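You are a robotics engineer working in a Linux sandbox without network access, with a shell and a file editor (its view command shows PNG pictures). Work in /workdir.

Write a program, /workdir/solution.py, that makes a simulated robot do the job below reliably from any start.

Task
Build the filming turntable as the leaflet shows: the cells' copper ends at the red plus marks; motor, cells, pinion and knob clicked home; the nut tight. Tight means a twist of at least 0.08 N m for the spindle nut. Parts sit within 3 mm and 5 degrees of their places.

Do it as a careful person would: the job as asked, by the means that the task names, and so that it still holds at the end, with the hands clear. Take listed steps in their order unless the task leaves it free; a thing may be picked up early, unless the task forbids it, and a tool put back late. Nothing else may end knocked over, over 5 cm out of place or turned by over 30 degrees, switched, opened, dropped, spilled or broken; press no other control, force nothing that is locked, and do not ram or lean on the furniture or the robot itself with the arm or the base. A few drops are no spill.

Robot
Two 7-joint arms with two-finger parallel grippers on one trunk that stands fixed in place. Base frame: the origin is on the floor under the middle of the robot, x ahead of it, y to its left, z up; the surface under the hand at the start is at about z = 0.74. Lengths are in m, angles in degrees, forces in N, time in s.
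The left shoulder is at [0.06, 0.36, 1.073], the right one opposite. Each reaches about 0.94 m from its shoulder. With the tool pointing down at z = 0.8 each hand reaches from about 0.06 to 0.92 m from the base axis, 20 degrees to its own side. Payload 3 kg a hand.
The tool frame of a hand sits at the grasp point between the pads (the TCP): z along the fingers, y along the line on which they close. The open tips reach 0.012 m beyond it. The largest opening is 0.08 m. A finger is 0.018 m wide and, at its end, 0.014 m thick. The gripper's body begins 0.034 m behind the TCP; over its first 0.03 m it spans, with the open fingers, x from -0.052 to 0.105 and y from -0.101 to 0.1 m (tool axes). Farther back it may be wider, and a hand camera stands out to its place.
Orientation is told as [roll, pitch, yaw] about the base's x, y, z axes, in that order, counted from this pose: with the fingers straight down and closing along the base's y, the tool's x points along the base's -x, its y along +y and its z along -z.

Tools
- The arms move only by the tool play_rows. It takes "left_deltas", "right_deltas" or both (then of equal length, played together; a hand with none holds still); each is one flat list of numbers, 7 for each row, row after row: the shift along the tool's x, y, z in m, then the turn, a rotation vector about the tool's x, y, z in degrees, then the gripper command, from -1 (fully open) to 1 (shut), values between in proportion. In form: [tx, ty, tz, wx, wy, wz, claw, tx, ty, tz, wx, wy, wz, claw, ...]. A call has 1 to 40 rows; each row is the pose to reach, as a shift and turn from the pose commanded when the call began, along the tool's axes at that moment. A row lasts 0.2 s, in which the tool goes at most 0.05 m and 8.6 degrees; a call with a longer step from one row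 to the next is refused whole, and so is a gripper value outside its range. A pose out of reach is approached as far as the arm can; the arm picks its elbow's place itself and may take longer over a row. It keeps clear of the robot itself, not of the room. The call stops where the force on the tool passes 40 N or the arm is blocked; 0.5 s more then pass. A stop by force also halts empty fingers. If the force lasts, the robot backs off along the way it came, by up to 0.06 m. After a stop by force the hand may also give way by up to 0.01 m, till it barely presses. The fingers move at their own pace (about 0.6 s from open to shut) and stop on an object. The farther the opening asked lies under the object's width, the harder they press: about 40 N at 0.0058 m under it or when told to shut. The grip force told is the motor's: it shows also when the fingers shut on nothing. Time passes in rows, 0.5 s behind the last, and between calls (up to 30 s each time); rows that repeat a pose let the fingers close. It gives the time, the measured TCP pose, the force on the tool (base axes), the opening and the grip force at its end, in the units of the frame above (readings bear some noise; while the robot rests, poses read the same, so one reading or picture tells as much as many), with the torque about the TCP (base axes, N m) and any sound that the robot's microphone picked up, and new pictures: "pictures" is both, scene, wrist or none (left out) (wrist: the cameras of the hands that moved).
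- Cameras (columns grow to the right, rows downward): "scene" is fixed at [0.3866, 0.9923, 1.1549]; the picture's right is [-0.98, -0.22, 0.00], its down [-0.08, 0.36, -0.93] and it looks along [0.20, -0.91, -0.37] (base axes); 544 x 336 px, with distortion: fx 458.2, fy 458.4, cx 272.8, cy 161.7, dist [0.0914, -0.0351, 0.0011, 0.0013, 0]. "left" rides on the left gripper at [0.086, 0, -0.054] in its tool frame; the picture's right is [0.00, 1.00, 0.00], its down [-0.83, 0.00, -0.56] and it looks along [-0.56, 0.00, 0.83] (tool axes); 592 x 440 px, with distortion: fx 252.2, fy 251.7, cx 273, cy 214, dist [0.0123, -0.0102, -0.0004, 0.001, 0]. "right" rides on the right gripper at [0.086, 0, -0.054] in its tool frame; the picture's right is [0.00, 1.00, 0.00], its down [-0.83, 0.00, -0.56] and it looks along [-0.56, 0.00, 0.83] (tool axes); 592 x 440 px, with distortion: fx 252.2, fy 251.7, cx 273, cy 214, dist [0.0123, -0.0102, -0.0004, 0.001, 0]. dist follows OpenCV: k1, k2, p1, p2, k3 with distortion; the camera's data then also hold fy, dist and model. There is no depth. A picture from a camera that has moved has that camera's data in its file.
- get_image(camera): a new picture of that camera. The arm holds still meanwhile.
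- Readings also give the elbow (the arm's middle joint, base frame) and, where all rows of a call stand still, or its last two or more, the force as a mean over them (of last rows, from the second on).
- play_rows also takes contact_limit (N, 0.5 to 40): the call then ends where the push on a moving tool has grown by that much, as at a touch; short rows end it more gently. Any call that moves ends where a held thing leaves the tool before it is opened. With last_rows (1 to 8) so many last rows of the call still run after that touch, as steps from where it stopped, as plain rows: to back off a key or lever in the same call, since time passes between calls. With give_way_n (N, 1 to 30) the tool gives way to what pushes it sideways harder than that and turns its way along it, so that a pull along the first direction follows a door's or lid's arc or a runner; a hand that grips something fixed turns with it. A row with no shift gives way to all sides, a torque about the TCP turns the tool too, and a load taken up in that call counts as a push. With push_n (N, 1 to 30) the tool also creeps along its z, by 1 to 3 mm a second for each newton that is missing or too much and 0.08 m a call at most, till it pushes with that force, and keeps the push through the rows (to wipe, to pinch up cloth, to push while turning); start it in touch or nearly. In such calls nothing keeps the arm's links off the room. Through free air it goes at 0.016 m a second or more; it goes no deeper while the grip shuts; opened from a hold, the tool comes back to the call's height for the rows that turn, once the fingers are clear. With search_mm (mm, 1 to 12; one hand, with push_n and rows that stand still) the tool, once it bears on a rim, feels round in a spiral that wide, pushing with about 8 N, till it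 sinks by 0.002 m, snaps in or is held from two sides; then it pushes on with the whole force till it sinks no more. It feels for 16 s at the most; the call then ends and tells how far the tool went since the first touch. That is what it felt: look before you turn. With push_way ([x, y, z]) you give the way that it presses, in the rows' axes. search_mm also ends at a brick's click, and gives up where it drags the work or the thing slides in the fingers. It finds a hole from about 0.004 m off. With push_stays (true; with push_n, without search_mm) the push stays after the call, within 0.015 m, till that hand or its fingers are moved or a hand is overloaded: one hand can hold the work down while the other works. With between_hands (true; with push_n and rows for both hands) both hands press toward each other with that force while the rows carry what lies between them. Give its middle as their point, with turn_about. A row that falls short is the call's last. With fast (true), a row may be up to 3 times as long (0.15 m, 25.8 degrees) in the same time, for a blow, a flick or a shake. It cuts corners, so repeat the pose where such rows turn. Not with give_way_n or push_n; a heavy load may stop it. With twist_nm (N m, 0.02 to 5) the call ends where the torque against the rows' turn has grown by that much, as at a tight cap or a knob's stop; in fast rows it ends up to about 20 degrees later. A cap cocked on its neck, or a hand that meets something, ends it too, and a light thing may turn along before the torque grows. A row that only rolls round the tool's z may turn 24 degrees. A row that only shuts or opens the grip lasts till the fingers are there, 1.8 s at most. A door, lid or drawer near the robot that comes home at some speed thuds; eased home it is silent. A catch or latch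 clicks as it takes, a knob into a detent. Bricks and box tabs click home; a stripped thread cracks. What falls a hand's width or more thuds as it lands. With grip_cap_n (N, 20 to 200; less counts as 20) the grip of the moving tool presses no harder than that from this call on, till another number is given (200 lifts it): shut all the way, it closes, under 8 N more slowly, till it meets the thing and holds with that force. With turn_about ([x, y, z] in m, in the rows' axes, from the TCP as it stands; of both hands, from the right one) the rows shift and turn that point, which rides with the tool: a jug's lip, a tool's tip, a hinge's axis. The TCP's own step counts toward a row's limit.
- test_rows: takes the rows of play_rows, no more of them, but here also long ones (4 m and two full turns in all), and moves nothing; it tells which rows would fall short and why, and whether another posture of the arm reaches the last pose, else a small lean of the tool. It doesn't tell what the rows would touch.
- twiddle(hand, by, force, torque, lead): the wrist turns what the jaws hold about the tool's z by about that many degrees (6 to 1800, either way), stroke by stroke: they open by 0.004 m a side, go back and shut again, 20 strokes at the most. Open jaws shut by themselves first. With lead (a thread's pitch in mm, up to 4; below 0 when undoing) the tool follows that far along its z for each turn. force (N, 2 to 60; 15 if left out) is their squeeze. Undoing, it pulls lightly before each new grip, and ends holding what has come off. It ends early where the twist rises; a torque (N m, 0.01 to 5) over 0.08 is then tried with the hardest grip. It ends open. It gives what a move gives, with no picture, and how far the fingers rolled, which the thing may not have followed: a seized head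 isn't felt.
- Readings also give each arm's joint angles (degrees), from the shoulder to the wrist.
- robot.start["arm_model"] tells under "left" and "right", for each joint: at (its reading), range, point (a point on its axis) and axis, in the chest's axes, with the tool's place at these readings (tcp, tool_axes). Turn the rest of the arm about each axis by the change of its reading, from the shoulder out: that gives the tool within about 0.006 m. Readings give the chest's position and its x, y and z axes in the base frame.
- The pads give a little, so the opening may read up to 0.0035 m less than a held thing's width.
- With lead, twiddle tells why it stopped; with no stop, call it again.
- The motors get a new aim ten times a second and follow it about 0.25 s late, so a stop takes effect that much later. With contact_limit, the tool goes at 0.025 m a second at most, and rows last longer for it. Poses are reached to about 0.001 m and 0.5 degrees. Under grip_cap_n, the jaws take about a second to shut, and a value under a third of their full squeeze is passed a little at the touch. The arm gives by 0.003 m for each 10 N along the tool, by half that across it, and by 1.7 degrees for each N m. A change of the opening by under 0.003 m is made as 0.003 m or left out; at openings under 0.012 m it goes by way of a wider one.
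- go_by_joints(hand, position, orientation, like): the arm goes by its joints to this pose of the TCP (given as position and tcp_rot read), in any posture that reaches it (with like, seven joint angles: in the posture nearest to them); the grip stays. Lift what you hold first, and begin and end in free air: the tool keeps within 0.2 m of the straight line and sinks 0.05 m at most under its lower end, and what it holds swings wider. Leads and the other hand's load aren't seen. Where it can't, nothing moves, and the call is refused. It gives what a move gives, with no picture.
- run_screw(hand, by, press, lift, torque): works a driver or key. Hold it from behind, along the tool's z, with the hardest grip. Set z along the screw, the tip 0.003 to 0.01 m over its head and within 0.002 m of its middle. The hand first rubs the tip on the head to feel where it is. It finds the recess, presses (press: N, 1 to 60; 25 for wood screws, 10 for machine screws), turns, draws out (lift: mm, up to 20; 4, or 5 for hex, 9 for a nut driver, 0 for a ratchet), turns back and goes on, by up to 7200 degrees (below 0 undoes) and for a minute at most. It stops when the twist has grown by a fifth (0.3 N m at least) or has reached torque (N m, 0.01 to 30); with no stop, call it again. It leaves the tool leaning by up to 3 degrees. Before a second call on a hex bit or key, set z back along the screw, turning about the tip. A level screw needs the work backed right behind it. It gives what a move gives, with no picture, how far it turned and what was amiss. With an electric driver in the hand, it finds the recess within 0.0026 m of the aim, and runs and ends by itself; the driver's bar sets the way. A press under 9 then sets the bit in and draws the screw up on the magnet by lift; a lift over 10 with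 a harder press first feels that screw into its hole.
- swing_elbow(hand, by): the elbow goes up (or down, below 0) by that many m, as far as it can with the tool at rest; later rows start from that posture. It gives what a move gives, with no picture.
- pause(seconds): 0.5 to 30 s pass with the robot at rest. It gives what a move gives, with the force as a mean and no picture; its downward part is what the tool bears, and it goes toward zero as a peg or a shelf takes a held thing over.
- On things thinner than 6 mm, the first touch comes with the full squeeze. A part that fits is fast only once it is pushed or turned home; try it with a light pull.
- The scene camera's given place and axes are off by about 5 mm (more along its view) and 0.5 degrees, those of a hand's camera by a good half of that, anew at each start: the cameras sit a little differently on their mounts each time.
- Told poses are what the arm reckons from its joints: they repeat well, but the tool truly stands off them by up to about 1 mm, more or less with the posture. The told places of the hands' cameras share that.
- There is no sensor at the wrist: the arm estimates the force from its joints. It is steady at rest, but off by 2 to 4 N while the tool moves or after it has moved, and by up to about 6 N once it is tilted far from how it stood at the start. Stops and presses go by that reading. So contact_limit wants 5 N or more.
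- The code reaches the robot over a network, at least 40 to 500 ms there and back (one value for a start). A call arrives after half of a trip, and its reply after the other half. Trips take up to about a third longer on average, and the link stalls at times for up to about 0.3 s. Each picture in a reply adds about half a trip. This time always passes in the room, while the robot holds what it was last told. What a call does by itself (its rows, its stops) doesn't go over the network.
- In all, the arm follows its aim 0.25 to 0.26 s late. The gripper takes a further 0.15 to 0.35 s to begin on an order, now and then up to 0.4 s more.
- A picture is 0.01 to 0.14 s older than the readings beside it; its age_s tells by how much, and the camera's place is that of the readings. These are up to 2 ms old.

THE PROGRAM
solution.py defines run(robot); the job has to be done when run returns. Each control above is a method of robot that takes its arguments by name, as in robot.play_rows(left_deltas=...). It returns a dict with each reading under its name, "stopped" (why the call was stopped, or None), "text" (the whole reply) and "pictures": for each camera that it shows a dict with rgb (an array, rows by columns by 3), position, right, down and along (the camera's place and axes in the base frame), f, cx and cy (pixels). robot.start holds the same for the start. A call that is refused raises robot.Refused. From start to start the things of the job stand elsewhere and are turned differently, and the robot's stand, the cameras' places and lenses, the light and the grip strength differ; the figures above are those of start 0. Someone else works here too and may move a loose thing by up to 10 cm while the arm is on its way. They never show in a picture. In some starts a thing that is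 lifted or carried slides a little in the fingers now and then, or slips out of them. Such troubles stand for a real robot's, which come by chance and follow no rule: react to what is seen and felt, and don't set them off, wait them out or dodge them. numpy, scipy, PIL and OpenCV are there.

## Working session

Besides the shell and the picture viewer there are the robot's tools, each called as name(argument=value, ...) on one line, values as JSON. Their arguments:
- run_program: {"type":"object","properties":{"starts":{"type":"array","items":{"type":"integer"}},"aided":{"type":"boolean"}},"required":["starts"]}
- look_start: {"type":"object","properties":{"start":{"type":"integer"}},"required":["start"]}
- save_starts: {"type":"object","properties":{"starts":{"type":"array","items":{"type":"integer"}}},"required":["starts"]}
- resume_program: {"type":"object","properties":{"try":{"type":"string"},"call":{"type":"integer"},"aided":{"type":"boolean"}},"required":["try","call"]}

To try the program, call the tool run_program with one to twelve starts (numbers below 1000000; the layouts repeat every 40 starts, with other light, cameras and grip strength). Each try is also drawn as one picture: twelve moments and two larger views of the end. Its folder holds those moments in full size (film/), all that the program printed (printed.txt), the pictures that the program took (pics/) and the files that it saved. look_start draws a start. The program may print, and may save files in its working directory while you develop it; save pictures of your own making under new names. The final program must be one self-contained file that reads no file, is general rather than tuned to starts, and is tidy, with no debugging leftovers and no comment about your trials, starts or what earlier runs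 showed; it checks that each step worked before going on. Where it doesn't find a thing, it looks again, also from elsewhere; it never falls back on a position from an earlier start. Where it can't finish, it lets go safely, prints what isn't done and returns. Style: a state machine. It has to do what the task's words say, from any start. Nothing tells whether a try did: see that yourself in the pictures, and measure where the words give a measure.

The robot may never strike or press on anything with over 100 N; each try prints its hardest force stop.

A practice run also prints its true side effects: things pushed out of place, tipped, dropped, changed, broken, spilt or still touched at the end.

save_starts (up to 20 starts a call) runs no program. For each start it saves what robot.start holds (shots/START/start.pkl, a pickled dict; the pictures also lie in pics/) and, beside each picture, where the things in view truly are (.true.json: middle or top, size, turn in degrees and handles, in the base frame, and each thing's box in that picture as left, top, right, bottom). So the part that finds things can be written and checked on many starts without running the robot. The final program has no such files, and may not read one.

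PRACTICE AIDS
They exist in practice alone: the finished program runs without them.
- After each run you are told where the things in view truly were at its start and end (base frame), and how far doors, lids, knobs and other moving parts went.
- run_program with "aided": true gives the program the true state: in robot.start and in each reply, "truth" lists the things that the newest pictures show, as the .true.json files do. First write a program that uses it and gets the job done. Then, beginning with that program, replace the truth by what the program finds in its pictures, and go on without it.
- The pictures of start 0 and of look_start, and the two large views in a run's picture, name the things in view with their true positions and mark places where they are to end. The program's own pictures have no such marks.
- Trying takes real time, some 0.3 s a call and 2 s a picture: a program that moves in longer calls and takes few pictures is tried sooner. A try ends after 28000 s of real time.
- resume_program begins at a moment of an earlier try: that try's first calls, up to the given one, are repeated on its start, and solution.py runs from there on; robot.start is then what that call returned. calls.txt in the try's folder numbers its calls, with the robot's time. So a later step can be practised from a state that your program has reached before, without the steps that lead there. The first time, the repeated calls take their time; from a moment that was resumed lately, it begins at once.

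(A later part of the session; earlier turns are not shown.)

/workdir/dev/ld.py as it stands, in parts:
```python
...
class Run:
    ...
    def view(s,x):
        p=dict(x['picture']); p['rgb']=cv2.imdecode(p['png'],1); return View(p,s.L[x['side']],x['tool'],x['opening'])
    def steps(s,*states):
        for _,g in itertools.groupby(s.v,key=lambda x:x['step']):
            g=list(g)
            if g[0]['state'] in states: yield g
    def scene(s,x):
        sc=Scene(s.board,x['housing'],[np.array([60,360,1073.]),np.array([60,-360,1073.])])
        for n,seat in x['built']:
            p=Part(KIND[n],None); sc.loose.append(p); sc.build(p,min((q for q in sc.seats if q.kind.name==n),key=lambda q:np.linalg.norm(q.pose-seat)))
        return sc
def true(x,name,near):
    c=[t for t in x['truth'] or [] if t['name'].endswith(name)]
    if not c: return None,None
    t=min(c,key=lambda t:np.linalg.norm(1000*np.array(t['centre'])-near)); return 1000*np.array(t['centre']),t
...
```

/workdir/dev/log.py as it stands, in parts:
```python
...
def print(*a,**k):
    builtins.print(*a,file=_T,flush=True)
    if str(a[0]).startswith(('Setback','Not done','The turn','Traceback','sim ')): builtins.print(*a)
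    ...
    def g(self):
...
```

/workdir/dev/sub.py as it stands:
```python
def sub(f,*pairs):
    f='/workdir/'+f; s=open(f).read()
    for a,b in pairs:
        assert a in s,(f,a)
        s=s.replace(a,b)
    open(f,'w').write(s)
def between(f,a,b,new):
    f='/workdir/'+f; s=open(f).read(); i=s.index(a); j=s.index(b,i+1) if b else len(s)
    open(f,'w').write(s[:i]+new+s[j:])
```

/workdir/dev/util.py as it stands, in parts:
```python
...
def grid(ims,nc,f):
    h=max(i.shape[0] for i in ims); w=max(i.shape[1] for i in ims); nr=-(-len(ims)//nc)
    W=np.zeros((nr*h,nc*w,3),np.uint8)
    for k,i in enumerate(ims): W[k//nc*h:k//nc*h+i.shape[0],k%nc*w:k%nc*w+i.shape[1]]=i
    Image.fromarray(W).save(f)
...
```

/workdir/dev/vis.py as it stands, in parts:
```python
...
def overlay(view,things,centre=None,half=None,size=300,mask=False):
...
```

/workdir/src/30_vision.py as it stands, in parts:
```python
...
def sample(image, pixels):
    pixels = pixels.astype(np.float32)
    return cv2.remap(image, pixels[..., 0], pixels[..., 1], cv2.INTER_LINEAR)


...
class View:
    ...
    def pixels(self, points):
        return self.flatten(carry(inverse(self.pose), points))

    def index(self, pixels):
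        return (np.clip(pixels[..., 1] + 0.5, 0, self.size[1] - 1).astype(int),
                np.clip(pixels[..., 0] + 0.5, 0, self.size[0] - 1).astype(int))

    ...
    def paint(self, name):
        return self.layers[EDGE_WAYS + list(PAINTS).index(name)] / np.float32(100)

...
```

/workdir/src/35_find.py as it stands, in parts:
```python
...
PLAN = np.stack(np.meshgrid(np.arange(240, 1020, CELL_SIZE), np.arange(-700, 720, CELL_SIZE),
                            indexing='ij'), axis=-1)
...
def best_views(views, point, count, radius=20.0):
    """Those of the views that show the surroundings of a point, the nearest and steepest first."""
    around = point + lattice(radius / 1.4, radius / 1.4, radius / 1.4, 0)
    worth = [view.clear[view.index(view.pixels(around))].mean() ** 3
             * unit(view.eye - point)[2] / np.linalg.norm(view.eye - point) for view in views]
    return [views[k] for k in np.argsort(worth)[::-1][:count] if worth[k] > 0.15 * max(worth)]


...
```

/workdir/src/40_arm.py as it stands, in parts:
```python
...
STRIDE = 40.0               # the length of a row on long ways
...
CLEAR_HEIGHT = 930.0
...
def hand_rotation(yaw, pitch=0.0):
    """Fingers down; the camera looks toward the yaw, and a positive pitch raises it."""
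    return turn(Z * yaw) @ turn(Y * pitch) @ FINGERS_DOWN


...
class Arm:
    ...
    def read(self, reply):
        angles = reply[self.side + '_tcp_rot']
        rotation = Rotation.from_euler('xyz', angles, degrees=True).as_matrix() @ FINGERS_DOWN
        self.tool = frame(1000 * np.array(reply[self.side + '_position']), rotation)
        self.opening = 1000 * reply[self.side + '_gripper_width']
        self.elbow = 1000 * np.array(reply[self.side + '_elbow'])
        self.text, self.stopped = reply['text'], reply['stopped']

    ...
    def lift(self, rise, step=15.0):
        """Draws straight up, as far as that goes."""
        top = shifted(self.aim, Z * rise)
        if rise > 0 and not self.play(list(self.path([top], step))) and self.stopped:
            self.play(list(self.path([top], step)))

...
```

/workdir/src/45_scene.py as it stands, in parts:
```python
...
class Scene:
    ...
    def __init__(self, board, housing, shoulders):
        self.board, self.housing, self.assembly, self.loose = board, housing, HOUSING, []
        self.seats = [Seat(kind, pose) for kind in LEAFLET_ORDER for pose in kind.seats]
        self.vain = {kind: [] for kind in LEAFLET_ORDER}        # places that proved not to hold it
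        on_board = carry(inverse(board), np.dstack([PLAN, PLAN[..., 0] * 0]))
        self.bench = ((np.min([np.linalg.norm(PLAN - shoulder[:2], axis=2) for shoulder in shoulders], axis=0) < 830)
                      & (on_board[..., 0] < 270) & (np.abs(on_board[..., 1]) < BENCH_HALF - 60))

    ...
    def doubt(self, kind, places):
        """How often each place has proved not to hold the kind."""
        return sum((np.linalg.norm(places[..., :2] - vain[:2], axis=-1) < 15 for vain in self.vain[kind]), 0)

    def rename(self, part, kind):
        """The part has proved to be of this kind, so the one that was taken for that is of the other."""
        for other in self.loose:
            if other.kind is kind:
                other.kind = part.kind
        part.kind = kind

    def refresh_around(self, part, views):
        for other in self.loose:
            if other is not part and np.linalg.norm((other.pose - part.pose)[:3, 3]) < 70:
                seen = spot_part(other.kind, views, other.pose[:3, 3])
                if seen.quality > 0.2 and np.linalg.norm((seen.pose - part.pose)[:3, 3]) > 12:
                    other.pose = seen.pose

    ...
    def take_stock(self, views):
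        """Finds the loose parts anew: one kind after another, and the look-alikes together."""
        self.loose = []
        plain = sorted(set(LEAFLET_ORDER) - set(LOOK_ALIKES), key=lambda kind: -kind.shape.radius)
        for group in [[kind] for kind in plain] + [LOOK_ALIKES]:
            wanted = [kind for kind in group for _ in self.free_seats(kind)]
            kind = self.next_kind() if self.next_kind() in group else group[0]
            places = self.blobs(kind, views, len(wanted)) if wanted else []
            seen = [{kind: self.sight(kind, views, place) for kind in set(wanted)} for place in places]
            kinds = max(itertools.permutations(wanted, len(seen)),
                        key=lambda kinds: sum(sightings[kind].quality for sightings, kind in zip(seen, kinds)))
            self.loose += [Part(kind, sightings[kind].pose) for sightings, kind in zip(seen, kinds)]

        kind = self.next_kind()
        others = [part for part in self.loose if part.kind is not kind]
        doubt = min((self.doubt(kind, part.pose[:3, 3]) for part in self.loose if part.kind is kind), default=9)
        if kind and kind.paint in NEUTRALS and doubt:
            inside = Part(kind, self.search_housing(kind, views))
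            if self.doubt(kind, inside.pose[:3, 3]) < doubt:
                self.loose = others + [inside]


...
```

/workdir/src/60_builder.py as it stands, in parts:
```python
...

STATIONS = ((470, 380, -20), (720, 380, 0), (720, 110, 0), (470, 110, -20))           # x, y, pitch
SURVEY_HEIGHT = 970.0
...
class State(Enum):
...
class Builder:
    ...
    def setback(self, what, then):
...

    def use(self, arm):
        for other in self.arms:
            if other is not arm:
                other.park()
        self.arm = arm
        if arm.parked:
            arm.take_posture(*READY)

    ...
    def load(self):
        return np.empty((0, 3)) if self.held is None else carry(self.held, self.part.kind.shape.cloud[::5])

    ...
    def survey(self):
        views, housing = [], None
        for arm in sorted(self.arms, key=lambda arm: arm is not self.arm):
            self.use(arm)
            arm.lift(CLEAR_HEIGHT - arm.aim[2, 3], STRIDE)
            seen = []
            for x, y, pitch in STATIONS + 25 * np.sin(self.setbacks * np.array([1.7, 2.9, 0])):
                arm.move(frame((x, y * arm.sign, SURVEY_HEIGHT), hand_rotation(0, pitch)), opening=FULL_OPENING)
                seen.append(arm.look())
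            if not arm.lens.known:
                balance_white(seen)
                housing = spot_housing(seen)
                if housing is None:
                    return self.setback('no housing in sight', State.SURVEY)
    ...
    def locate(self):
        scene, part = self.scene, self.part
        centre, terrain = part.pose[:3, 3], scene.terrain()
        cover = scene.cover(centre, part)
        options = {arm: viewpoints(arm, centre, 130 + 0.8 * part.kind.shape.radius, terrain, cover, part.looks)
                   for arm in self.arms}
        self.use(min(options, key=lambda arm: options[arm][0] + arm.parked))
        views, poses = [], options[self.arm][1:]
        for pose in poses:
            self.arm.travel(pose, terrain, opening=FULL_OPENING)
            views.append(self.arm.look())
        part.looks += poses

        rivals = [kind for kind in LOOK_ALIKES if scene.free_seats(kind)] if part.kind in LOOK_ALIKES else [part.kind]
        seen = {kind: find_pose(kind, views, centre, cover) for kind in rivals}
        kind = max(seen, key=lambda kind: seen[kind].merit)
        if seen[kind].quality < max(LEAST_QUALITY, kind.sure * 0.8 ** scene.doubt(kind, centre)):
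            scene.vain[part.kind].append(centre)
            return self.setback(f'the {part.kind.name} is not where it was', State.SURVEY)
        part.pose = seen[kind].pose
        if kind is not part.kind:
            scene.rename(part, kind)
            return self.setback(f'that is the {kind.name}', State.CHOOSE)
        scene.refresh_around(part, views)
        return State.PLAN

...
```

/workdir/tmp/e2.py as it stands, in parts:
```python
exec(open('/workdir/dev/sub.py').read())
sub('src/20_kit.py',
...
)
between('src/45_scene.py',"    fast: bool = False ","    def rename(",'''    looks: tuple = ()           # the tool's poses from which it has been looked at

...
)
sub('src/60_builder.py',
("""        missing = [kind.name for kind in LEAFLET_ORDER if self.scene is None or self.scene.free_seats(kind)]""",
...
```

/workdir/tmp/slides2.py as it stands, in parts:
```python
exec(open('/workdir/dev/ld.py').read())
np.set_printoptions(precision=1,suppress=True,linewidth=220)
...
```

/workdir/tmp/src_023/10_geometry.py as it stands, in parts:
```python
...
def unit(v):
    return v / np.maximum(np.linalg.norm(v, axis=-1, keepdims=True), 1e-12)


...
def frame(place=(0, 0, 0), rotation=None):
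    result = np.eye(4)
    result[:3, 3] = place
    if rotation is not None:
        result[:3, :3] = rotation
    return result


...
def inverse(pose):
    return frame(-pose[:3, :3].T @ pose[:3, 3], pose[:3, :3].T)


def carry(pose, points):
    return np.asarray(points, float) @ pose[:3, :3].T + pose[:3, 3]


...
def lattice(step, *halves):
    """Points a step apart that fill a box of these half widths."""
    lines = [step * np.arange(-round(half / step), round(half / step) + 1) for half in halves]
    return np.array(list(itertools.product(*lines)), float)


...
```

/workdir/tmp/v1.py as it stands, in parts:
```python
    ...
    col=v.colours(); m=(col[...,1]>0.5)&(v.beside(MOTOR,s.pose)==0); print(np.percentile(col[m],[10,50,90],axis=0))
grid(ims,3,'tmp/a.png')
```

run_program(starts=[65,71,78,74,44,45,53,77], aided=true)

```text
start 65: the program ran to its end; ended at 954 s after 475 calls; force stops 0; side effects: none; picture: runs/027_start65/film.png
truly, at the start (base frame, m): small gear middle [0.475, -0.083, 0.746], turned 13.0 degrees; large gear middle [0.698, -0.258, 0.755], turned -170.0 degrees; orange roller middle [0.781, 0.098, 0.756], turned -38.0 degrees; orange roller middle [0.794, 0.2, 0.756], turned -156.0 degrees; orange roller middle [0.771, 0.009, 0.756], turned 130.0 degrees; black platter middle [0.648, 0.399, 0.762], turned 31.0 degrees; display plinth middle [0.68, -0.13, 0.764], turned -112.0 degrees; gear motor middle [0.51, -0.179, 0.761], turned -9.0 degrees; green cell middle [0.477, 0.255, 0.747], turned -83.0 degrees; green cell middle [0.569, 0.165, 0.755], turned 21.0 degrees; brass pinion middle [0.62, -0.105, 0.759], turned -90.0 degrees; speed knob middle [0.52, -0.334, 0.756], turned -11.0 degrees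; spindle nut middle [0.693, -0.327, 0.754], turned 24.0 degrees; turntable housing middle [0.607, 0.045, 0.78], turned -90.0 degrees; blue kit board middle [0.655, 0.045, 0.753], turned -90.0 degrees
truly, at the end (base frame, m): black platter middle [0.625, 0.042, 0.794], turned 120.0 degrees; display plinth middle [0.625, 0.043, 0.806], turned -42.0 degrees; speed knob middle [0.517, 0.043, 0.778], turned -12.0 degrees
The turntable is built.
sim 954 s, cpu 77 s, rss 352 MB, elbow out [204, 268]

start 71: the program ran to its end; ended at 1252 s after 551 calls; force stops 0; side effects: none; picture: runs/027_start71/film.png
truly, at the start (base frame, m): small gear middle [0.544, -0.085, 0.754], turned -31.0 degrees; large gear middle [0.68, -0.13, 0.762], turned -90.0 degrees; orange roller middle [0.8, 0.164, 0.756], turned 106.0 degrees; orange roller middle [0.849, 0.273, 0.756], turned 11.0 degrees; orange roller middle [0.734, 0.307, 0.756], turned 44.0 degrees; black platter middle [0.735, 0.474, 0.759], turned 40.0 degrees; display plinth middle [0.759, -0.051, 0.764], turned 72.0 degrees; gear motor middle [0.553, -0.159, 0.761], turned 37.0 degrees; green cell middle [0.557, 0.337, 0.755], turned -92.0 degrees; green cell middle [0.645, 0.26, 0.759], turned -90.0 degrees; brass pinion middle [0.67, -0.055, 0.759], turned -90.0 degrees; speed knob middle [0.52, -0.276, 0.751], turned 95.0 degrees; spindle nut middle [0.807, -0.204, 0.754], turned 157.0 degrees; turntable housing middle [0.657, 0.095, 0.78], turned -90.0 degrees; blue kit board middle [0.705, 0.095, 0.753], turned -90.0 degrees
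truly, at the end (base frame, m): black platter middle [0.672, 0.093, 0.794], turned -11.0 degrees; display plinth middle [0.673, 0.092, 0.806], turned 92.0 degrees; speed knob middle [0.564, 0.092, 0.778], turned -158.0 degrees; spindle nut middle [0.672, 0.093, 0.809], turned -10.0 degrees
Setback: the left hand did not get there: stopped in row 6 (left hand): the held thing left the tool; the commanded pose is now the measured one
Setback: the roller is not where it was
The turntable is built.
sim 1252 s, cpu 82 s, rss 348 MB, elbow out [171, 295]

start 78: the program ran to its end; ended at 350 s after 184 calls; force stops 0; side effects: none; picture: runs/027_start78/film.png
truly, at the start (base frame, m): small gear middle [0.51, -0.162, 0.754], turned -79.0 degrees; large gear middle [0.622, -0.36, 0.754], turned 50.0 degrees; orange roller middle [0.771, 0.169, 0.756], turned -148.0 degrees; orange roller middle [0.65, 0.161, 0.756], turned -140.0 degrees; orange roller middle [0.795, 0.007, 0.756], turned -91.0 degrees; black platter middle [0.673, 0.359, 0.763], turned 99.0 degrees; display plinth middle [0.693, -0.121, 0.764], turned 20.0 degrees; gear motor middle [0.38, -0.083, 0.753], turned -32.0 degrees; green cell middle [0.516, 0.29, 0.755], turned -134.0 degrees; green cell middle [0.595, 0.21, 0.759], turned -90.0 degrees; brass pinion middle [0.62, -0.105, 0.759], turned -90.0 degrees; speed knob middle [0.525, -0.325, 0.756], turned -21.0 degrees; spindle nut middle [0.699, -0.268, 0.754], turned 47.0 degrees; turntable housing middle [0.607, 0.045, 0.78], turned -90.0 degrees; blue kit board middle [0.655, 0.045, 0.753], turned -90.0 degrees; turntable leaflet middle [0.929, 0.062, 0.873], turned -89.0 degrees
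truly, at the end (base frame, m): small gear middle [0.51, -0.162, 0.754], turned -79.0 degrees; large gear middle [0.622, -0.36, 0.754], turned 50.0 degrees; orange roller middle [0.771, 0.169, 0.756], turned -148.0 degrees; orange roller middle [0.65, 0.161, 0.756], turned -140.0 degrees; orange roller middle [0.795, 0.007, 0.756], turned -91.0 degrees; black platter middle [0.673, 0.359, 0.763], turned 99.0 degrees; display plinth middle [0.693, -0.121, 0.764], turned 20.0 degrees; gear motor middle [0.38, -0.083, 0.753], turned -32.0 degrees; green cell middle [0.516, 0.29, 0.755], turned -134.0 degrees; green cell middle [0.595, 0.21, 0.759], turned -90.0 degrees; brass pinion middle [0.62, -0.105, 0.759], turned -90.0 degrees; speed knob middle [0.525, -0.325, 0.756], turned -21.0 degrees; spindle nut middle [0.699, -0.268, 0.754], turned 47.0 degrees
Setback: that is the knob
Setback: that is the knob
Setback: that is the knob
Setback: that is the knob
Setback: the motor is not where it was
Setback: that is the knob
Setback: that is the knob
Setback: that is the knob
Setback: that is the knob
Setback: that is the nut
Setback: that is the nut
Setback: that is the knob
Setback: that is the knob
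Setback: that is the nut
Setback: that is the nut
Not done: motor, cell, pinion, small gear, large gear, roller, knob, platter, nut, plinth
sim 350 s, cpu 77 s, rss 388 MB, elbow out [172, 302]

start 74: the program ran to its end; ended at 1127 s after 496 calls; force stops 0; side effects: none; picture: runs/027_start74/film.png
truly, at the start (base frame, m): small gear middle [0.544, -0.108, 0.754], turned -1.0 degrees; large gear middle [0.735, -0.294, 0.755], turned 153.0 degrees; orange roller middle [0.81, 0.186, 0.756], turned -127.0 degrees; orange roller middle [0.721, 0.214, 0.756], turned -179.0 degrees; orange roller middle [0.847, 0.077, 0.756], turned 75.0 degrees; black platter middle [0.725, 0.476, 0.759], turned 73.0 degrees; display plinth middle [0.811, -0.094, 0.764], turned -168.0 degrees; gear motor middle [0.57, -0.062, 0.761], turned 169.0 degrees; green cell middle [0.558, 0.312, 0.755], turned -117.0 degrees; green cell middle [0.645, 0.26, 0.759], turned -90.0 degrees; brass pinion middle [0.67, -0.055, 0.759], turned -90.0 degrees; speed knob middle [0.524, -0.222, 0.751], turned 88.0 degrees; spindle nut middle [0.822, -0.197, 0.754], turned 18.0 degrees; turntable housing middle [0.657, 0.095, 0.78], turned -90.0 degrees; blue kit board middle [0.705, 0.095, 0.753], turned -90.0 degrees
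truly, at the end (base frame, m): black platter middle [0.671, 0.096, 0.794], turned 136.0 degrees; display plinth middle [0.671, 0.097, 0.806], turned -149.0 degrees; speed knob middle [0.564, 0.096, 0.778], turned 42.0 degrees; spindle nut middle [0.672, 0.096, 0.809], turned 31.0 degrees
The turntable is built.
sim 1126 s, cpu 73 s, rss 356 MB, elbow out [163, 304]

start 44: the program ran to its end; ended at 1116 s after 454 calls; force stops 0; side effects: none; picture: runs/027_start44/film.png
truly, at the start (base frame, m): small gear middle [0.583, -0.179, 0.754], turned -135.0 degrees; large gear middle [0.687, -0.215, 0.759], turned 38.0 degrees; orange roller middle [0.772, 0.163, 0.756], turned 41.0 degrees; orange roller middle [0.806, 0.055, 0.756], turned 45.0 degrees; orange roller middle [0.68, 0.192, 0.756], turned -69.0 degrees; black platter middle [0.735, 0.383, 0.763], turned -164.0 degrees; display plinth middle [0.821, -0.157, 0.764], turned -19.0 degrees; gear motor middle [0.586, -0.089, 0.761], turned 2.0 degrees; green cell middle [0.512, 0.235, 0.747], turned 35.0 degrees; green cell middle [0.645, 0.21, 0.759], turned -90.0 degrees; brass pinion middle [0.67, -0.105, 0.759], turned -90.0 degrees; speed knob middle [0.543, -0.288, 0.756], turned 165.0 degrees; spindle nut middle [0.725, -0.299, 0.754], turned 70.0 degrees; turntable housing middle [0.657, 0.045, 0.78], turned -90.0 degrees; blue kit board middle [0.705, 0.045, 0.753], turned -90.0 degrees
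truly, at the end (base frame, m): black platter middle [0.672, 0.044, 0.794], turned 65.0 degrees; display plinth middle [0.672, 0.044, 0.806], turned -5.0 degrees; speed knob middle [0.565, 0.045, 0.778], turned 165.0 degrees; spindle nut middle [0.673, 0.044, 0.809], turned 101.0 degrees
The turntable is built.
sim 1116 s, cpu 69 s, rss 351 MB, elbow out [214, 274]

start 45: the program ran to its end; ended at 983 s after 493 calls; force stops 0; side effects: none; picture: runs/027_start45/film.png
truly, at the start (base frame, m): small gear middle [0.476, -0.119, 0.75], turned 140.0 degrees; large gear middle [0.737, -0.23, 0.755], turned -82.0 degrees; orange roller middle [0.721, 0.213, 0.756], turned -145.0 degrees; orange roller middle [0.781, 0.141, 0.756], turned -48.0 degrees; orange roller middle [0.765, 0.085, 0.756], turned -103.0 degrees; black platter middle [0.64, 0.475, 0.759], turned 44.0 degrees; display plinth middle [0.75, -0.077, 0.764], turned 171.0 degrees; gear motor middle [0.544, -0.103, 0.761], turned -167.0 degrees; green cell middle [0.564, 0.281, 0.755], turned -99.0 degrees; green cell middle [0.595, 0.26, 0.759], turned -90.0 degrees; brass pinion middle [0.62, -0.055, 0.759], turned -90.0 degrees; speed knob middle [0.511, -0.258, 0.756], turned 28.0 degrees; spindle nut middle [0.612, -0.112, 0.754], turned -98.0 degrees; turntable housing middle [0.607, 0.095, 0.78], turned -90.0 degrees; blue kit board middle [0.655, 0.095, 0.753], turned -90.0 degrees
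truly, at the end (base frame, m): black platter middle [0.624, 0.091, 0.794], turned 20.0 degrees; display plinth middle [0.625, 0.091, 0.806], turned 179.0 degrees; speed knob middle [0.517, 0.095, 0.778], turned 27.0 degrees; spindle nut middle [0.625, 0.092, 0.809], turned 163.0 degrees
The turntable is built.
sim 983 s, cpu 79 s, rss 353 MB, elbow out [168, 275]

start 53: the program ran to its end; ended at 1294 s after 563 calls; force stops 0; side effects: none; picture: runs/027_start53/film.png
truly, at the start (base frame, m): small gear middle [0.481, -0.113, 0.751], turned 173.0 degrees; large gear middle [0.633, -0.258, 0.755], turned 21.0 degrees; orange roller middle [0.65, 0.26, 0.762], turned -90.0 degrees; orange roller middle [0.743, 0.162, 0.756], turned -122.0 degrees; orange roller middle [0.75, 0.08, 0.756], turned -112.0 degrees; black platter middle [0.715, 0.457, 0.761], turned -12.0 degrees; display plinth middle [0.765, -0.091, 0.764], turned 153.0 degrees; gear motor middle [0.416, -0.178, 0.753], turned -93.0 degrees; green cell middle [0.496, 0.226, 0.755], turned 60.0 degrees; green cell middle [0.595, 0.26, 0.759], turned -90.0 degrees; brass pinion middle [0.62, -0.055, 0.759], turned -90.0 degrees; speed knob middle [0.56, -0.176, 0.756], turned 176.0 degrees; spindle nut middle [0.729, -0.215, 0.754], turned -158.0 degrees; turntable housing middle [0.607, 0.095, 0.78], turned -90.0 degrees; blue kit board middle [0.655, 0.095, 0.753], turned -90.0 degrees; turntable leaflet middle [0.925, 0.095, 0.873], turned -90.0 degrees
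truly, at the end (base frame, m): black platter middle [0.624, 0.096, 0.794], turned 28.0 degrees; display plinth middle [0.624, 0.095, 0.806], turned 173.0 degrees; speed knob middle [0.516, 0.095, 0.778], turned 176.0 degrees; spindle nut middle [0.624, 0.096, 0.809], turned -57.0 degrees
Setback: that is the knob
Setback: that is the knob
Setback: the motor is not where it was
Setback: the small gear is not where it was
Setback: no small gear in sight
Setback: no small gear in sight
The turntable is built.
sim 1294 s, cpu 96 s, rss 386 MB, elbow out [122, 301]

start 77: the program ran to its end; ended at 357 s after 183 calls; force stops 0; side effects: none; picture: runs/027_start77/film.png
truly, at the start (base frame, m): small gear middle [0.56, -0.119, 0.746], turned -139.0 degrees; large gear middle [0.73, -0.18, 0.762], turned -90.0 degrees; orange roller middle [0.866, 0.196, 0.756], turned -167.0 degrees; orange roller middle [0.818, 0.185, 0.756], turned -43.0 degrees; orange roller middle [0.874, -0.055, 0.756], turned -27.0 degrees; black platter middle [0.815, 0.386, 0.763], turned -175.0 degrees; display plinth middle [0.87, 0.07, 0.764], turned 109.0 degrees; gear motor middle [0.475, -0.177, 0.753], turned 123.0 degrees; green cell middle [0.592, 0.192, 0.755], turned 27.0 degrees; green cell middle [0.632, 0.3, 0.755], turned -9.0 degrees; brass pinion middle [0.72, -0.105, 0.759], turned -90.0 degrees; speed knob middle [0.6, -0.236, 0.756], turned -27.0 degrees; spindle nut middle [0.754, -0.288, 0.754], turned -169.0 degrees; turntable housing middle [0.707, 0.045, 0.78], turned -90.0 degrees; blue kit board middle [0.755, 0.045, 0.753], turned -90.0 degrees
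truly, at the end (base frame, m): small gear middle [0.56, -0.119, 0.746], turned -139.0 degrees; large gear middle [0.73, -0.18, 0.762], turned -90.0 degrees; orange roller middle [0.866, 0.196, 0.756], turned -167.0 degrees; orange roller middle [0.818, 0.185, 0.756], turned -43.0 degrees; orange roller middle [0.874, -0.055, 0.756], turned -27.0 degrees; black platter middle [0.815, 0.386, 0.763], turned -175.0 degrees; display plinth middle [0.87, 0.07, 0.764], turned 109.0 degrees; gear motor middle [0.475, -0.177, 0.753], turned 123.0 degrees; green cell middle [0.592, 0.192, 0.755], turned 27.0 degrees; green cell middle [0.632, 0.3, 0.755], turned -9.0 degrees; brass pinion middle [0.72, -0.105, 0.759], turned -90.0 degrees; speed knob middle [0.6, -0.236, 0.756], turned -27.0 degrees; spindle nut middle [0.754, -0.288, 0.754], turned -169.0 degrees
Setback: that is the nut
Setback: that is the nut
Setback: that is the nut
Setback: that is the nut
Setback: that is the nut
Setback: that is the nut
Setback: that is the nut
Setback: that is the nut
Setback: the motor is not where it was
Setback: that is the nut
Setback: that is the nut
Setback: the motor is not where it was
Setback: no way to take the motor
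Setback: no way to take the motor
Setback: that is the nut
Not done: motor, cell, pinion, small gear, large gear, roller, knob, platter, nut, plinth
sim 357 s, cpu 86 s, rss 395 MB, elbow out [168, 312]
```

```bash
cd /workdir && cat > tmp/v3.py <<'E'
exec(open('/workdir/dev/ld.py').read())
ims=[]
for d,c in (('027_start77',(475,-177,753)),('027_start78',(380,-83,753)),('027_start53',(416,-178,753))):
    r=Run('runs/'+d); g=[g for g in r.steps('SURVEY')][1]; views=[r.view(y) for y in g]; c=np.array(c,float)
    for v in best_views(views,c,2):
        ims.append(overlay(v,[],c,50,200))
        for p in ('steel','navy'):
            w=copy.copy(v); w.image=np.repeat((v.paint(p)[...,None]+1)*127,3,2); ims.append(overlay(w,[],c,50,200))
    while len(ims)%6: ims.append(ims[-1]*0)
grid(ims,6,'tmp/a.png')
E
python3 tmp/v3.py; grep -A1 SURVEY runs/027_start77/trace.txt | head -4; grep -A1 SURVEY runs/027_start53/trace.txt | cut -c1-330
```

```text
  59 c37 SURVEY  H [724.8  46.6 747.9] yaw -0.4 board [753.9  47. ] pla[815 387] pli[ 458 -178] lar[ 731 -179] cel[590 192] cel[628 301] sma[ 559 -118] rol[817 186] rol[865 197] pin[ 721 -104] nut[ 755 -287] kno[ 601 -235] mot[723  -5]
        errors pla 1 pli 481 lar 2 cel 2 cel 4 sma 1 rol 1 rol 1 pin 2 nut 1 kno 2 mot 302
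--
 183 c97 SURVEY motor H [724.6  46.6 747.2] yaw 0.2 board [753.9  47. ] pla[815 387] pli[ 458 -177] lar[ 730 -179] cel[590 192] cel[631 301] sma[ 560 -118] rol[817 187] rol[866 197] pin[ 720 -105] nut[ 755 -287] kno[ 600 -235] mot[784  83]
  75 c40 SURVEY  H [625.9  96.1 748. ] yaw -0.2 board [655.3  96.2] pla[717 458] pli[765 -91] lar[ 633 -258] cel[497 226] cel[598 262] sma[ 481 -114] rol[743 163] rol[751  81] rol[651 262] pin[623 -55] nut[ 729 -215] kno[ 559 -176] mot[704  99]
        errors pla 4 pli 1 lar 0 cel 1 cel 4 sma 1 rol 2 rol 3 rol 2 pin 4 nut 1 kno 1 mot 400
--
 168 c81 SURVEY motor H [625.9  96.3 747. ] yaw -0.0 board [655.3  96.2] pla[717 457] pli[765 -91] lar[ 633 -258] cel[496 226] cel[602 264] sma[ 483 -114] rol[743 163] rol[751  81] rol[651 261] pin[620 -55] nut[ 729 -215] mot[ 415 -178] kno[ 559 -177]
        errors pla 2 pli 1 lar 0 cel 0 cel 10 sma 4 rol 2 rol 3 rol 2 pin 2 nut 1 mot 1 kno 1
--
 498 c245 SURVEY small gear H [625.2  96.8 747.5] yaw -0.1 board [655.3  96.2] pla[718 457] pli[766 -91] lar[ 633 -258] rol[744 163] rol[752  81] rol[669  98] nut[ 729 -215] kno[ 560 -176]
        errors pla 3 pli 2 lar 0 rol 2 rol 4 rol 85 nut 0 kno 0
--
 532 c264 SURVEY small gear H [626.   97.4 747.1] yaw -0.1 board [655.3  96.2] pla[714 451] pli[766 -91] lar[ 633 -258] rol[745 163] rol[752  81] rol[651 261] nut[ 729 -215] kno[ 560 -176]
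        errors pla 7 pli 2 lar 0 rol 2 rol 3 rol 2 nut 0 kno 0
--
 567 c283 SURVEY small gear H [625.8  97.2 747.2] yaw -0.1 board [655.3  96.2] pla[717 457] pli[766 -91] lar[ 633 -258] sma[419 -86] rol[744 163] rol[751  81] rol[651 261] nut[ 729 -215] kno[ 560 -176]
        errors pla 2 pli 2 lar 0 sma 4 rol 2 rol 2 rol 2 nut 1 kno 0
```

View /workdir/tmp/a.png

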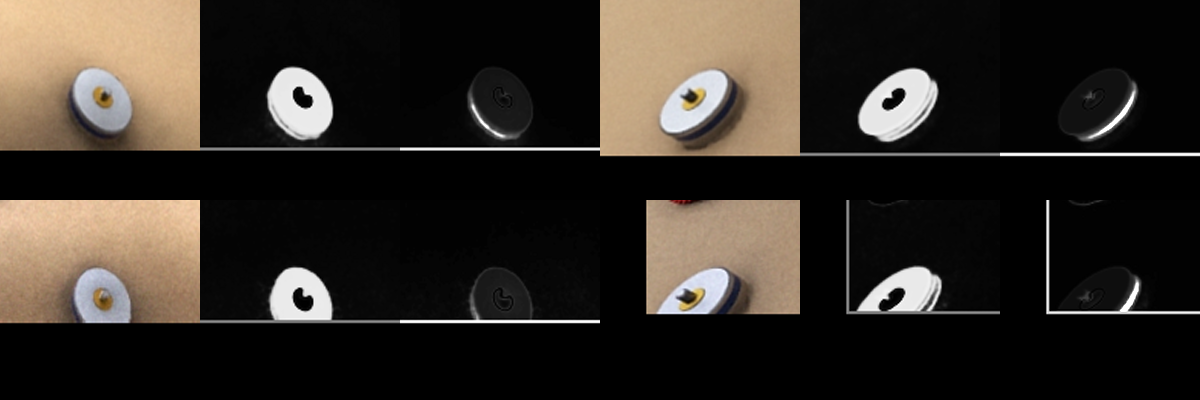

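```bash
cd /workdir && cat > tmp/cover.py <<'E'
exec(open('/workdir/dev/ld.py').read())
import json
P=[]
for s in range(40):
    T={}
    for f in glob.glob(f'shots/{s}/**/*.true.json',recursive=True):
        D=json.load(open(f)); D=D if isinstance(D,list) else D.get('things') or D.get('truth')
        for t in D: T[tuple(t['centre'])]=t
    B=[t for t in T.values() if 'board' in t['name']]
    for t in T.values():
        if not any(n in t['name'] for n in('board','leaflet','housing')): c=1000*np.array(t['centre']); P.append((*c[:2],*(c-1000*np.array(B[0]['centre']))[:2],min(np.hypot(c[0]-60,abs(c[1])-360),9999)))
P=np.array(P); print(len(P),P.min(0),P.max(0))
r=Run('runs/027_start77'); x=r.v[0]; v0=r.view(x)
def cover(stations):
    out=0; pts=np.dstack([PLAN,np.full(PLAN.shape[:2],750.)])
    for sg in (1,-1):
        for a,b,p in stations:
            v=copy.copy(v0); T=frame((a,b*sg,970),hand_rotation(0,p)); v.pose=T@inverse(v0.tool)@v0.pose; v.eye=v.pose[:3,3]
            out=np.maximum(out,sample(v0.clear,v.pixels(pts))*unit(v.eye-pts)[...,2]*250/np.linalg.norm(v.eye-pts,axis=2))
    im=cv2.cvtColor((out.clip(0,1)*255).astype(np.uint8),cv2.COLOR_GRAY2RGB)
    for q in P: cv2.circle(im,(int((q[1]+700)/2),int((q[0]-240)/2)),1,(255,0,0),-1)
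    return im[::-1,::-1].copy()
grid([cover(((470,380,20),(720,380,0),(720,110,0),(470,110,20))),cover(((470,380,25),(720,380,10),(720,120,10),(470,120,25)))],1,'tmp/a.png')
E
python3 tmp/cover.py
```

```text
520 [ 380.   -461.   -281.   -407.    378.05] [874.   475.   149.   390.   869.26]
```

View /workdir/tmp/a.png

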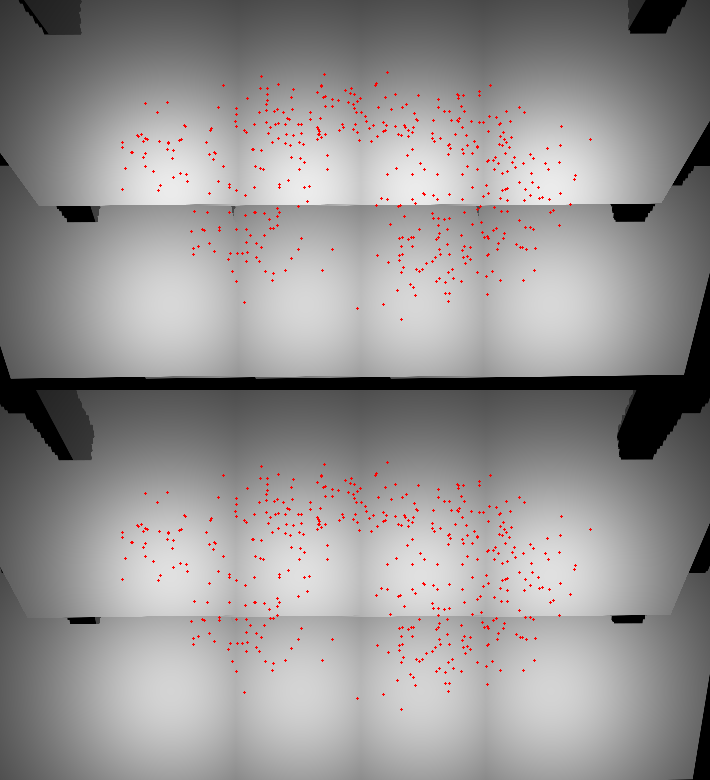

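```bash
cd /workdir && python3 - <<'E'
exec(open('/workdir/dev/sub.py').read())
sub('src/60_builder.py',("((470, 380, -20), (720, 380, 0), (720, 110, 0), (470, 110, -20))           #","((500, 380, 20), (720, 380, 5), (720, 110, 5), (500, 110, 20))       #"),
("""            scene.rename(part, kind)
            return self.setback(f'that is the {kind.name}', State.CHOOSE)""","""            scene.vain[part.kind].append(centre)
            return self.setback(f'that is the {kind.name}', State.CHOOSE if scene.rename(part, kind) else State.SURVEY)"""))
sub('src/45_scene.py',("axis=0) < 830)","axis=0) < 920)"),
("""                        key=lambda kinds: sum(sightings[kind].quality for sightings, kind in zip(seen, kinds)))""",
"""                        key=lambda kinds: sum(sightings[kind].quality - 0.1 * self.doubt(kind, place)
                                              for sightings, kind, place in zip(seen, kinds, places)))"""))
between('src/45_scene.py',"    def rename(","    def refresh_around",'''    def rename(self, part, kind):
        """The part has proved to be of this kind. True if the one that was taken for that may be the other."""
        others = [other for other in self.loose if other.kind is kind]
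        for other in others:
            other.kind = part.kind
        part.kind = kind
        return any(not self.doubt(other.kind, other.pose[:3, 3]) for other in others)

''')
E
cat > tmp/elb.py <<'E'
exec(open('/workdir/dev/ld.py').read())
for d in sys.argv[1:]:
    D=pickle.load(open(d+'/log.pkl','rb')); C=D['calls']; wall=D['board'][1,3]-640
    R=[(c[6][1]-wall,i,c) for i,c in enumerate(C) if c[0]=='right']; R.sort(key=lambda r:r[0]); seen=[]
    for m,i,c in R:
        if m<175 and all(abs(i-j)>8 for j in seen): seen.append(i); print(d[-7:],int(m),'t',int(c[3]),c[11],c[1],c[4][:3,3].round(),np.round(c[5]),'prev',np.round([p for p in C[:i] if p[0]=='right'][-1][5]))
E
python3 tmp/elb.py runs/027_*; for s in 65 71 74 44 45 53; do echo "== $s"; grep -c . runs/027_start$s/trace.txt; grep -h "THUMB\|MISHAP\|search\|40 N\|REFUSED\|Traceback" runs/027_start$s/trace.txt | cut -c1-170; done
```

```text
== 65
166
== 71
184
 177 c89 ALIGN cell MISHAP at [638.7 168.8 835.7] elbow [ 286.9  332.  1306. ]
       {'push_n': 8, 'search_mm': 3}  rise -0.7 F [-0.9 -0.3  7. ] w 14.7 it sank and bears again, or is held from two sides the left tool went since the first touch: [-0
       {'push_n': 8, 'search_mm': 3}  rise 0.2 F [1.2 0.2 7.5] w 14.7 it sank and bears again, or is held from two sides the left tool went since the first touch: [-0.003
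       {'push_n': 8, 'search_mm': 3}  rise -0.0 F [-0.4  0.8  6.6] w 14.7 it sank and bears again, or is held from two sides the left tool went since the first touch: [-0
== 74
173
== 44
166
       {'push_n': 8, 'search_mm': 3}  rise 0.5 F [ 0.  -0.8  7.1] w 14.6 it sank and bears again, or is held from two sides the left tool went since the first touch: [0.0
== 45
176
== 53
185
       {'push_n': 8, 'search_mm': 3}  rise 0.3 F [-1.4  0.3  6.5] w 14.8 it sank and bears again, or is held from two sides the left tool went since the first touch: [-0.
       {'push_n': 8, 'search_mm': 3}  rise -0.2 F [-3.4  2.4  7.8] w 14.8 it sank and bears again, or is held from two sides the left tool went since the first touch: [-0
       {'push_n': 8, 'search_mm': 3}  rise 0.4 F [-3.2  0.9  7.3] w 14.8 it sank and bears again, or is held from two sides the left tool went since the first touch: [-0.Traceback (most recent call last):
  File "/workdir/tmp/elb.py", line 6, in <module>
    if m<175 and all(abs(i-j)>8 for j in seen): seen.append(i); print(d[-7:],int(m),'t',int(c[3]),c[11],c[1],c[4][:3,3].round(),np.round(c[5]),'prev',np.round([p for p in C[:i] if p[0]=='right'][-1][5]))
                                                                                                                                                               ~~~~~~~~~~~~~~~~~~~~~~~~~~~~~~~~~~~^^^^
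IndexError: list index out of range
```

```bash
cd /workdir && sed -i "s/for p in C\[:i\] if p\[0\]=='right'\]\[-1\]/for p in [c]+C[:i] if p[0]=='right'][-1]/" tmp/elb.py; python3 tmp/elb.py runs/027_*; sed -n '/LOCATE roller/,/CHECK roller/p' runs/027_start71/trace.txt | cut -c1-260 | head -60
```

```text
start45 168 t 3 SURVEY play_rows [ 469. -380.  970.] [  4. -21.  -9. 165.  -5.  16.   0.] prev [  4. -21.  -9. 165.  -5.  16.   0.]
start53 122 t 474 SURVEY play_rows [ 745. -385.  970.] [-24.  32.  27.  92. -16.  60.   7.] prev [-24. -17.  24. 160.  23.  17. -20.]
start53 131 t 539 SURVEY play_rows [ 446. -396.  970.] [ 14. -27. -26. 168. -24.  18.  10.] prev [ 26.  -8.   8. 149. -26.  23.  56.]
start71 171 t 941 LOCATE play_rows [ 786. -206.  815.] [  -9.   51.   24.   90.  -33.   30. -120.] prev [  4.  49.   9.  89. -13.  28. -51.]
start71 173 t 4 SURVEY play_rows [ 469. -380.  970.] [  2. -21.  -6. 165.  -3.  16.  -1.] prev [  2. -21.  -6. 165.  -3.  16.  -1.]
start74 163 t 356 LOCATE play_rows [ 736. -294.  828.] [ -9.  42.  17.  96. -16.  44. -71.] prev [ 4. 40.  2. 97. -2. 43.  1.]
start77 168 t 161 SURVEY play_rows [ 491. -357.  969.] [ 32. -20. -37. 160. -32.  18.  23.] prev [ 32.  36. -30.  94.  21.  56.   8.]
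start78 172 t 295 SURVEY play_rows [ 718. -380.  969.] [-27.  28.  29.  99. -16.  57.   8.] prev [-21. -22.  23. 164.  26.  18. -21.]
 514 c260 LOCATE roller [849.4 274.2 756.1] tilt 90 yaw 11  err [0.4 1.2 0.1] true tilt 0 yaw 11.0
 514 c260 PLAN roller left cost 6.4 lean 10/10 seat w 16 in hand [0.  0.  6.5]
       {'contact_limit': 6}  F [ 2.  -1.6  1.5] w 24.3 
 532 c267 PICK roller held [0.1 0.  5.8] pitch -0.0 w 14.7 true [ 0.3 -0.8  6.2]
 545 c274 ALIGN roller held [0.1 0.  6.7] pitch -0.0 w 14.7 true [0.8 0.  6.7] H [675.   95.6 748.1] yaw -0.6 q 0.35 true [675.  94.] 0.0 REL [-2.2 -0.7  0.4] tilt 2
       {'contact_limit': 6}  rise 11.8 F [-0.5 -0.7  0.7] w 14.7 touch
       {'push_n': 8}  rise 11.8 F [-1.9 -1.6  7.5] w 14.7 
       {'push_n': 8, 'search_mm': 3}  rise -0.7 F [-0.9 -0.3  7. ] w 14.7 it sank and bears again, or is held from two sides the left tool went since the first touch: [-0.0011, -0.0007, -0.0123]
 554 c277 INSERT roller 
 554 c277 PRESS roller 
 564 c283 CHECK roller  H [675.   95.5 748.2] yaw -0.6 q 0.36 true [675.  94.] 0.0 | off [0.3 0.8 0.1] ang 0.1 q 0.35 true off [-0.7 -0.5 -0.1] tilt 0
 576 c288 LOCATE roller [800.  164.7 755.3] tilt 90 yaw 105  err [-43.  -64.3  -0.7] true tilt 0 yaw 108.0
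 609 c308 SURVEY roller H [675.1  95.1 746.8] yaw -0.3 board [704.5  96. ] pla[737 475] pli[759 -51] rol[735 308] rol[843 229] nut[ 807 -205] kno[ 522 -278]
        errors pla 3 pli 2 rol 1 rol 0 nut 1 kno 5
 625 c315 LOCATE roller [843.4 230.1 756.1] tilt 90 yaw -72  err [0.4 1.1 0.1] true tilt 0 yaw 108.0
 625 c315 PLAN roller left cost 8.0 lean 20/0 STAGE w 22 in hand [-0.  0.  8.]
       {'contact_limit': 6}  F [1.8 0.5 1.8] w 30.3 
 638 c321 PICK roller held [-0.3  0.   8.2] pitch 0.0 w 20.7 true [-0.6  0.3  8.2]
       {'contact_limit': 6}  rise -0.2 F [0.8 1.1 0.2] w 20.7 touch
 654 c327 SET_DOWN roller 
 660 c331 LOCATE roller [580.9 -59.4 756. ] tilt 90 yaw -100  err [0.9 1.6 0. ] true tilt 23 yaw -100.0
 660 c331 PLAN roller left cost 2.3 lean 0/0 seat w 16 in hand [0. 0. 5.]
       {'contact_limit': 6}  F [ 2.3 -0.7 -0.9] w 24.0 
 671 c337 PICK roller held [-0.   0.   4.7] pitch -0.1 w 14.7 true [-1.8 -0.4  5.2]
 685 c344 ALIGN roller held [-0.   0.   4.7] pitch -0.1 w 14.7 true [-1.2 -0.2  4.5] H [674.9  95.7 747.7] yaw -0.6 q 0.32 true [675.  94.] 0.0 REL [ 2.1 -2.   0.2] tilt 23
       {'contact_limit': 6}  rise 12.3 F [1.7 0.1 1.2] w 14.7 touch
       {'push_n': 8}  rise 11.9 F [ 1.5 -0.6  7. ] w 14.7 
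       {'push_n': 8, 'search_mm': 3}  rise 0.2 F [1.2 0.2 7.5] w 14.7 it sank and bears again, or is held from two sides the left tool went since the first touch: [-0.0037, -0.0038, -0.0118]
 696 c347 INSERT roller 
 696 c347 PRESS roller 
 705 c353 CHECK roller  H [673.8  93.8 748.1] yaw -0.3 q 0.36 true [673.  93.] 0.0 | off [ 0.2 -0.2 -0.1] ang 0.5 q 0.33 true off [-0.1 -1.1 -0.2] tilt 23
 713 c357 LOCATE roller [734.6 308.3 755.9] tilt 90 yaw -137  err [ 0.6  1.3 -0.1] true tilt 0 yaw 44.0
 713 c357 PLAN roller left cost 5.4 lean 0/0 seat w 16 in hand [0. 0. 5.]
       {'contact_limit': 6}  F [ 1.9 -0.7  0.1] w 24.0 
 730 c365 PICK roller held [-0.1  0.   5.1] pitch 0.0 w 14.7 true [-1.3 -0.6  5.4]
 742 c372 ALIGN roller held [-0.1  0.   5.1] pitch 0.0 w 14.7 true [-1.4 -0.1  5.1] H [673.8  94.1 748.1] yaw -0.5 q 0.32 true [673.  93.] 0.0 REL [ 1.5 -0.7  0.1] tilt 2
       {'contact_limit': 6}  rise 12.0 F [1.2 0.2 0.2] w 14.7 touch
       {'push_n': 8}  rise 11.9 F [-0.1  0.2  7.3] w 14.7 
       {'push_n': 8, 'search_mm': 3}  rise -0.0 F [-0.4  0.8  6.6] w 14.7 it sank and bears again, or is held from two sides the left tool went since the first touch: [-0.0016, -0.0009, -0.0118]
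 751 c375 INSERT roller 
 751 c375 PRESS roller 
 759 c381 CHECK roller  H [673.9  93.8 748. ] yaw -0.4 q 0.36 true [673.  93.] 0.0 | off [-0.2 -0.   0.9] ang 1.1 q 0.28 true off [-0.2 -1.4 -0.2] tilt 0
```

```bash
cd /workdir && python3 - <<'E'
exec(open('/workdir/dev/sub.py').read())
sub('src/60_builder.py',("    def use(self, arm):","    def use(self, arm, afresh=False):"),("        if arm.parked:\n            arm.take_posture","        if afresh or arm.parked:\n            arm.take_posture"),
("            self.use(arm)\n            arm.lift(CLEAR_HEIGHT - arm.aim[2, 3], STRIDE)\n","            self.use(arm, afresh=True)\n"))
E
cat > tmp/plus.py <<'E'
exec(open('/workdir/dev/ld.py').read())
for d in sys.argv[1:]:
    r=Run(d); g=next(r.steps('SURVEY')); H=next(x['housing'] for x in r.v if x['housing'] is not None); V=[r.view(y) for y in g[4:8]]; out=[]
    for x,y in ((45,-19),(-45,-19),(45,55),(-45,55)):
        pts=carry(H,lattice(0.5,5,5,0)+[x,y,6.2]); out.append(max((v.paint('red')[v.index(v.pixels(pts))]>0).mean() for v in V))
    print(d[-7:],np.round(out,2),end='; ')
E
python3 tmp/plus.py runs/021_* runs/023_* runs/027_*; dev/build.sh dev/log.py
```

```text
_start0 [0.71 0.27 0.   0.01]; start12 [0.26 0.27 0.   0.  ]; start32 [0.96 0.94 0.99 1.  ]; _start8 [0.3  0.32 0.   0.  ]; start40 [0.27 0.29 0.   0.  ]; start47 [0.29 0.29 0.   0.06]; start49 [0.33 0.3  0.   0.  ]; start54 [0.23 0.24 0.   0.  ]; start65 [0.3  0.34 0.   0.  ]; start71 [0.65 0.29 0.07 0.26]; start78 [0.27 0.27 0.   0.  ]; start79 [0.26 0.26 0.   0.  ]; start44 [0.29 0.3  0.   0.04]; start45 [0.28 0.28 0.   0.  ]; start53 [0.34 0.28 0.   0.  ]; start65 [0.34 0.34 0.   0.  ]; start71 [0.3  0.27 0.   0.  ]; start74 [0.31 0.33 0.   0.  ]; start77 [0.29 0.31 0.   0.  ]; start78 [0.28 0.28 0.   0.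  ]; 
```

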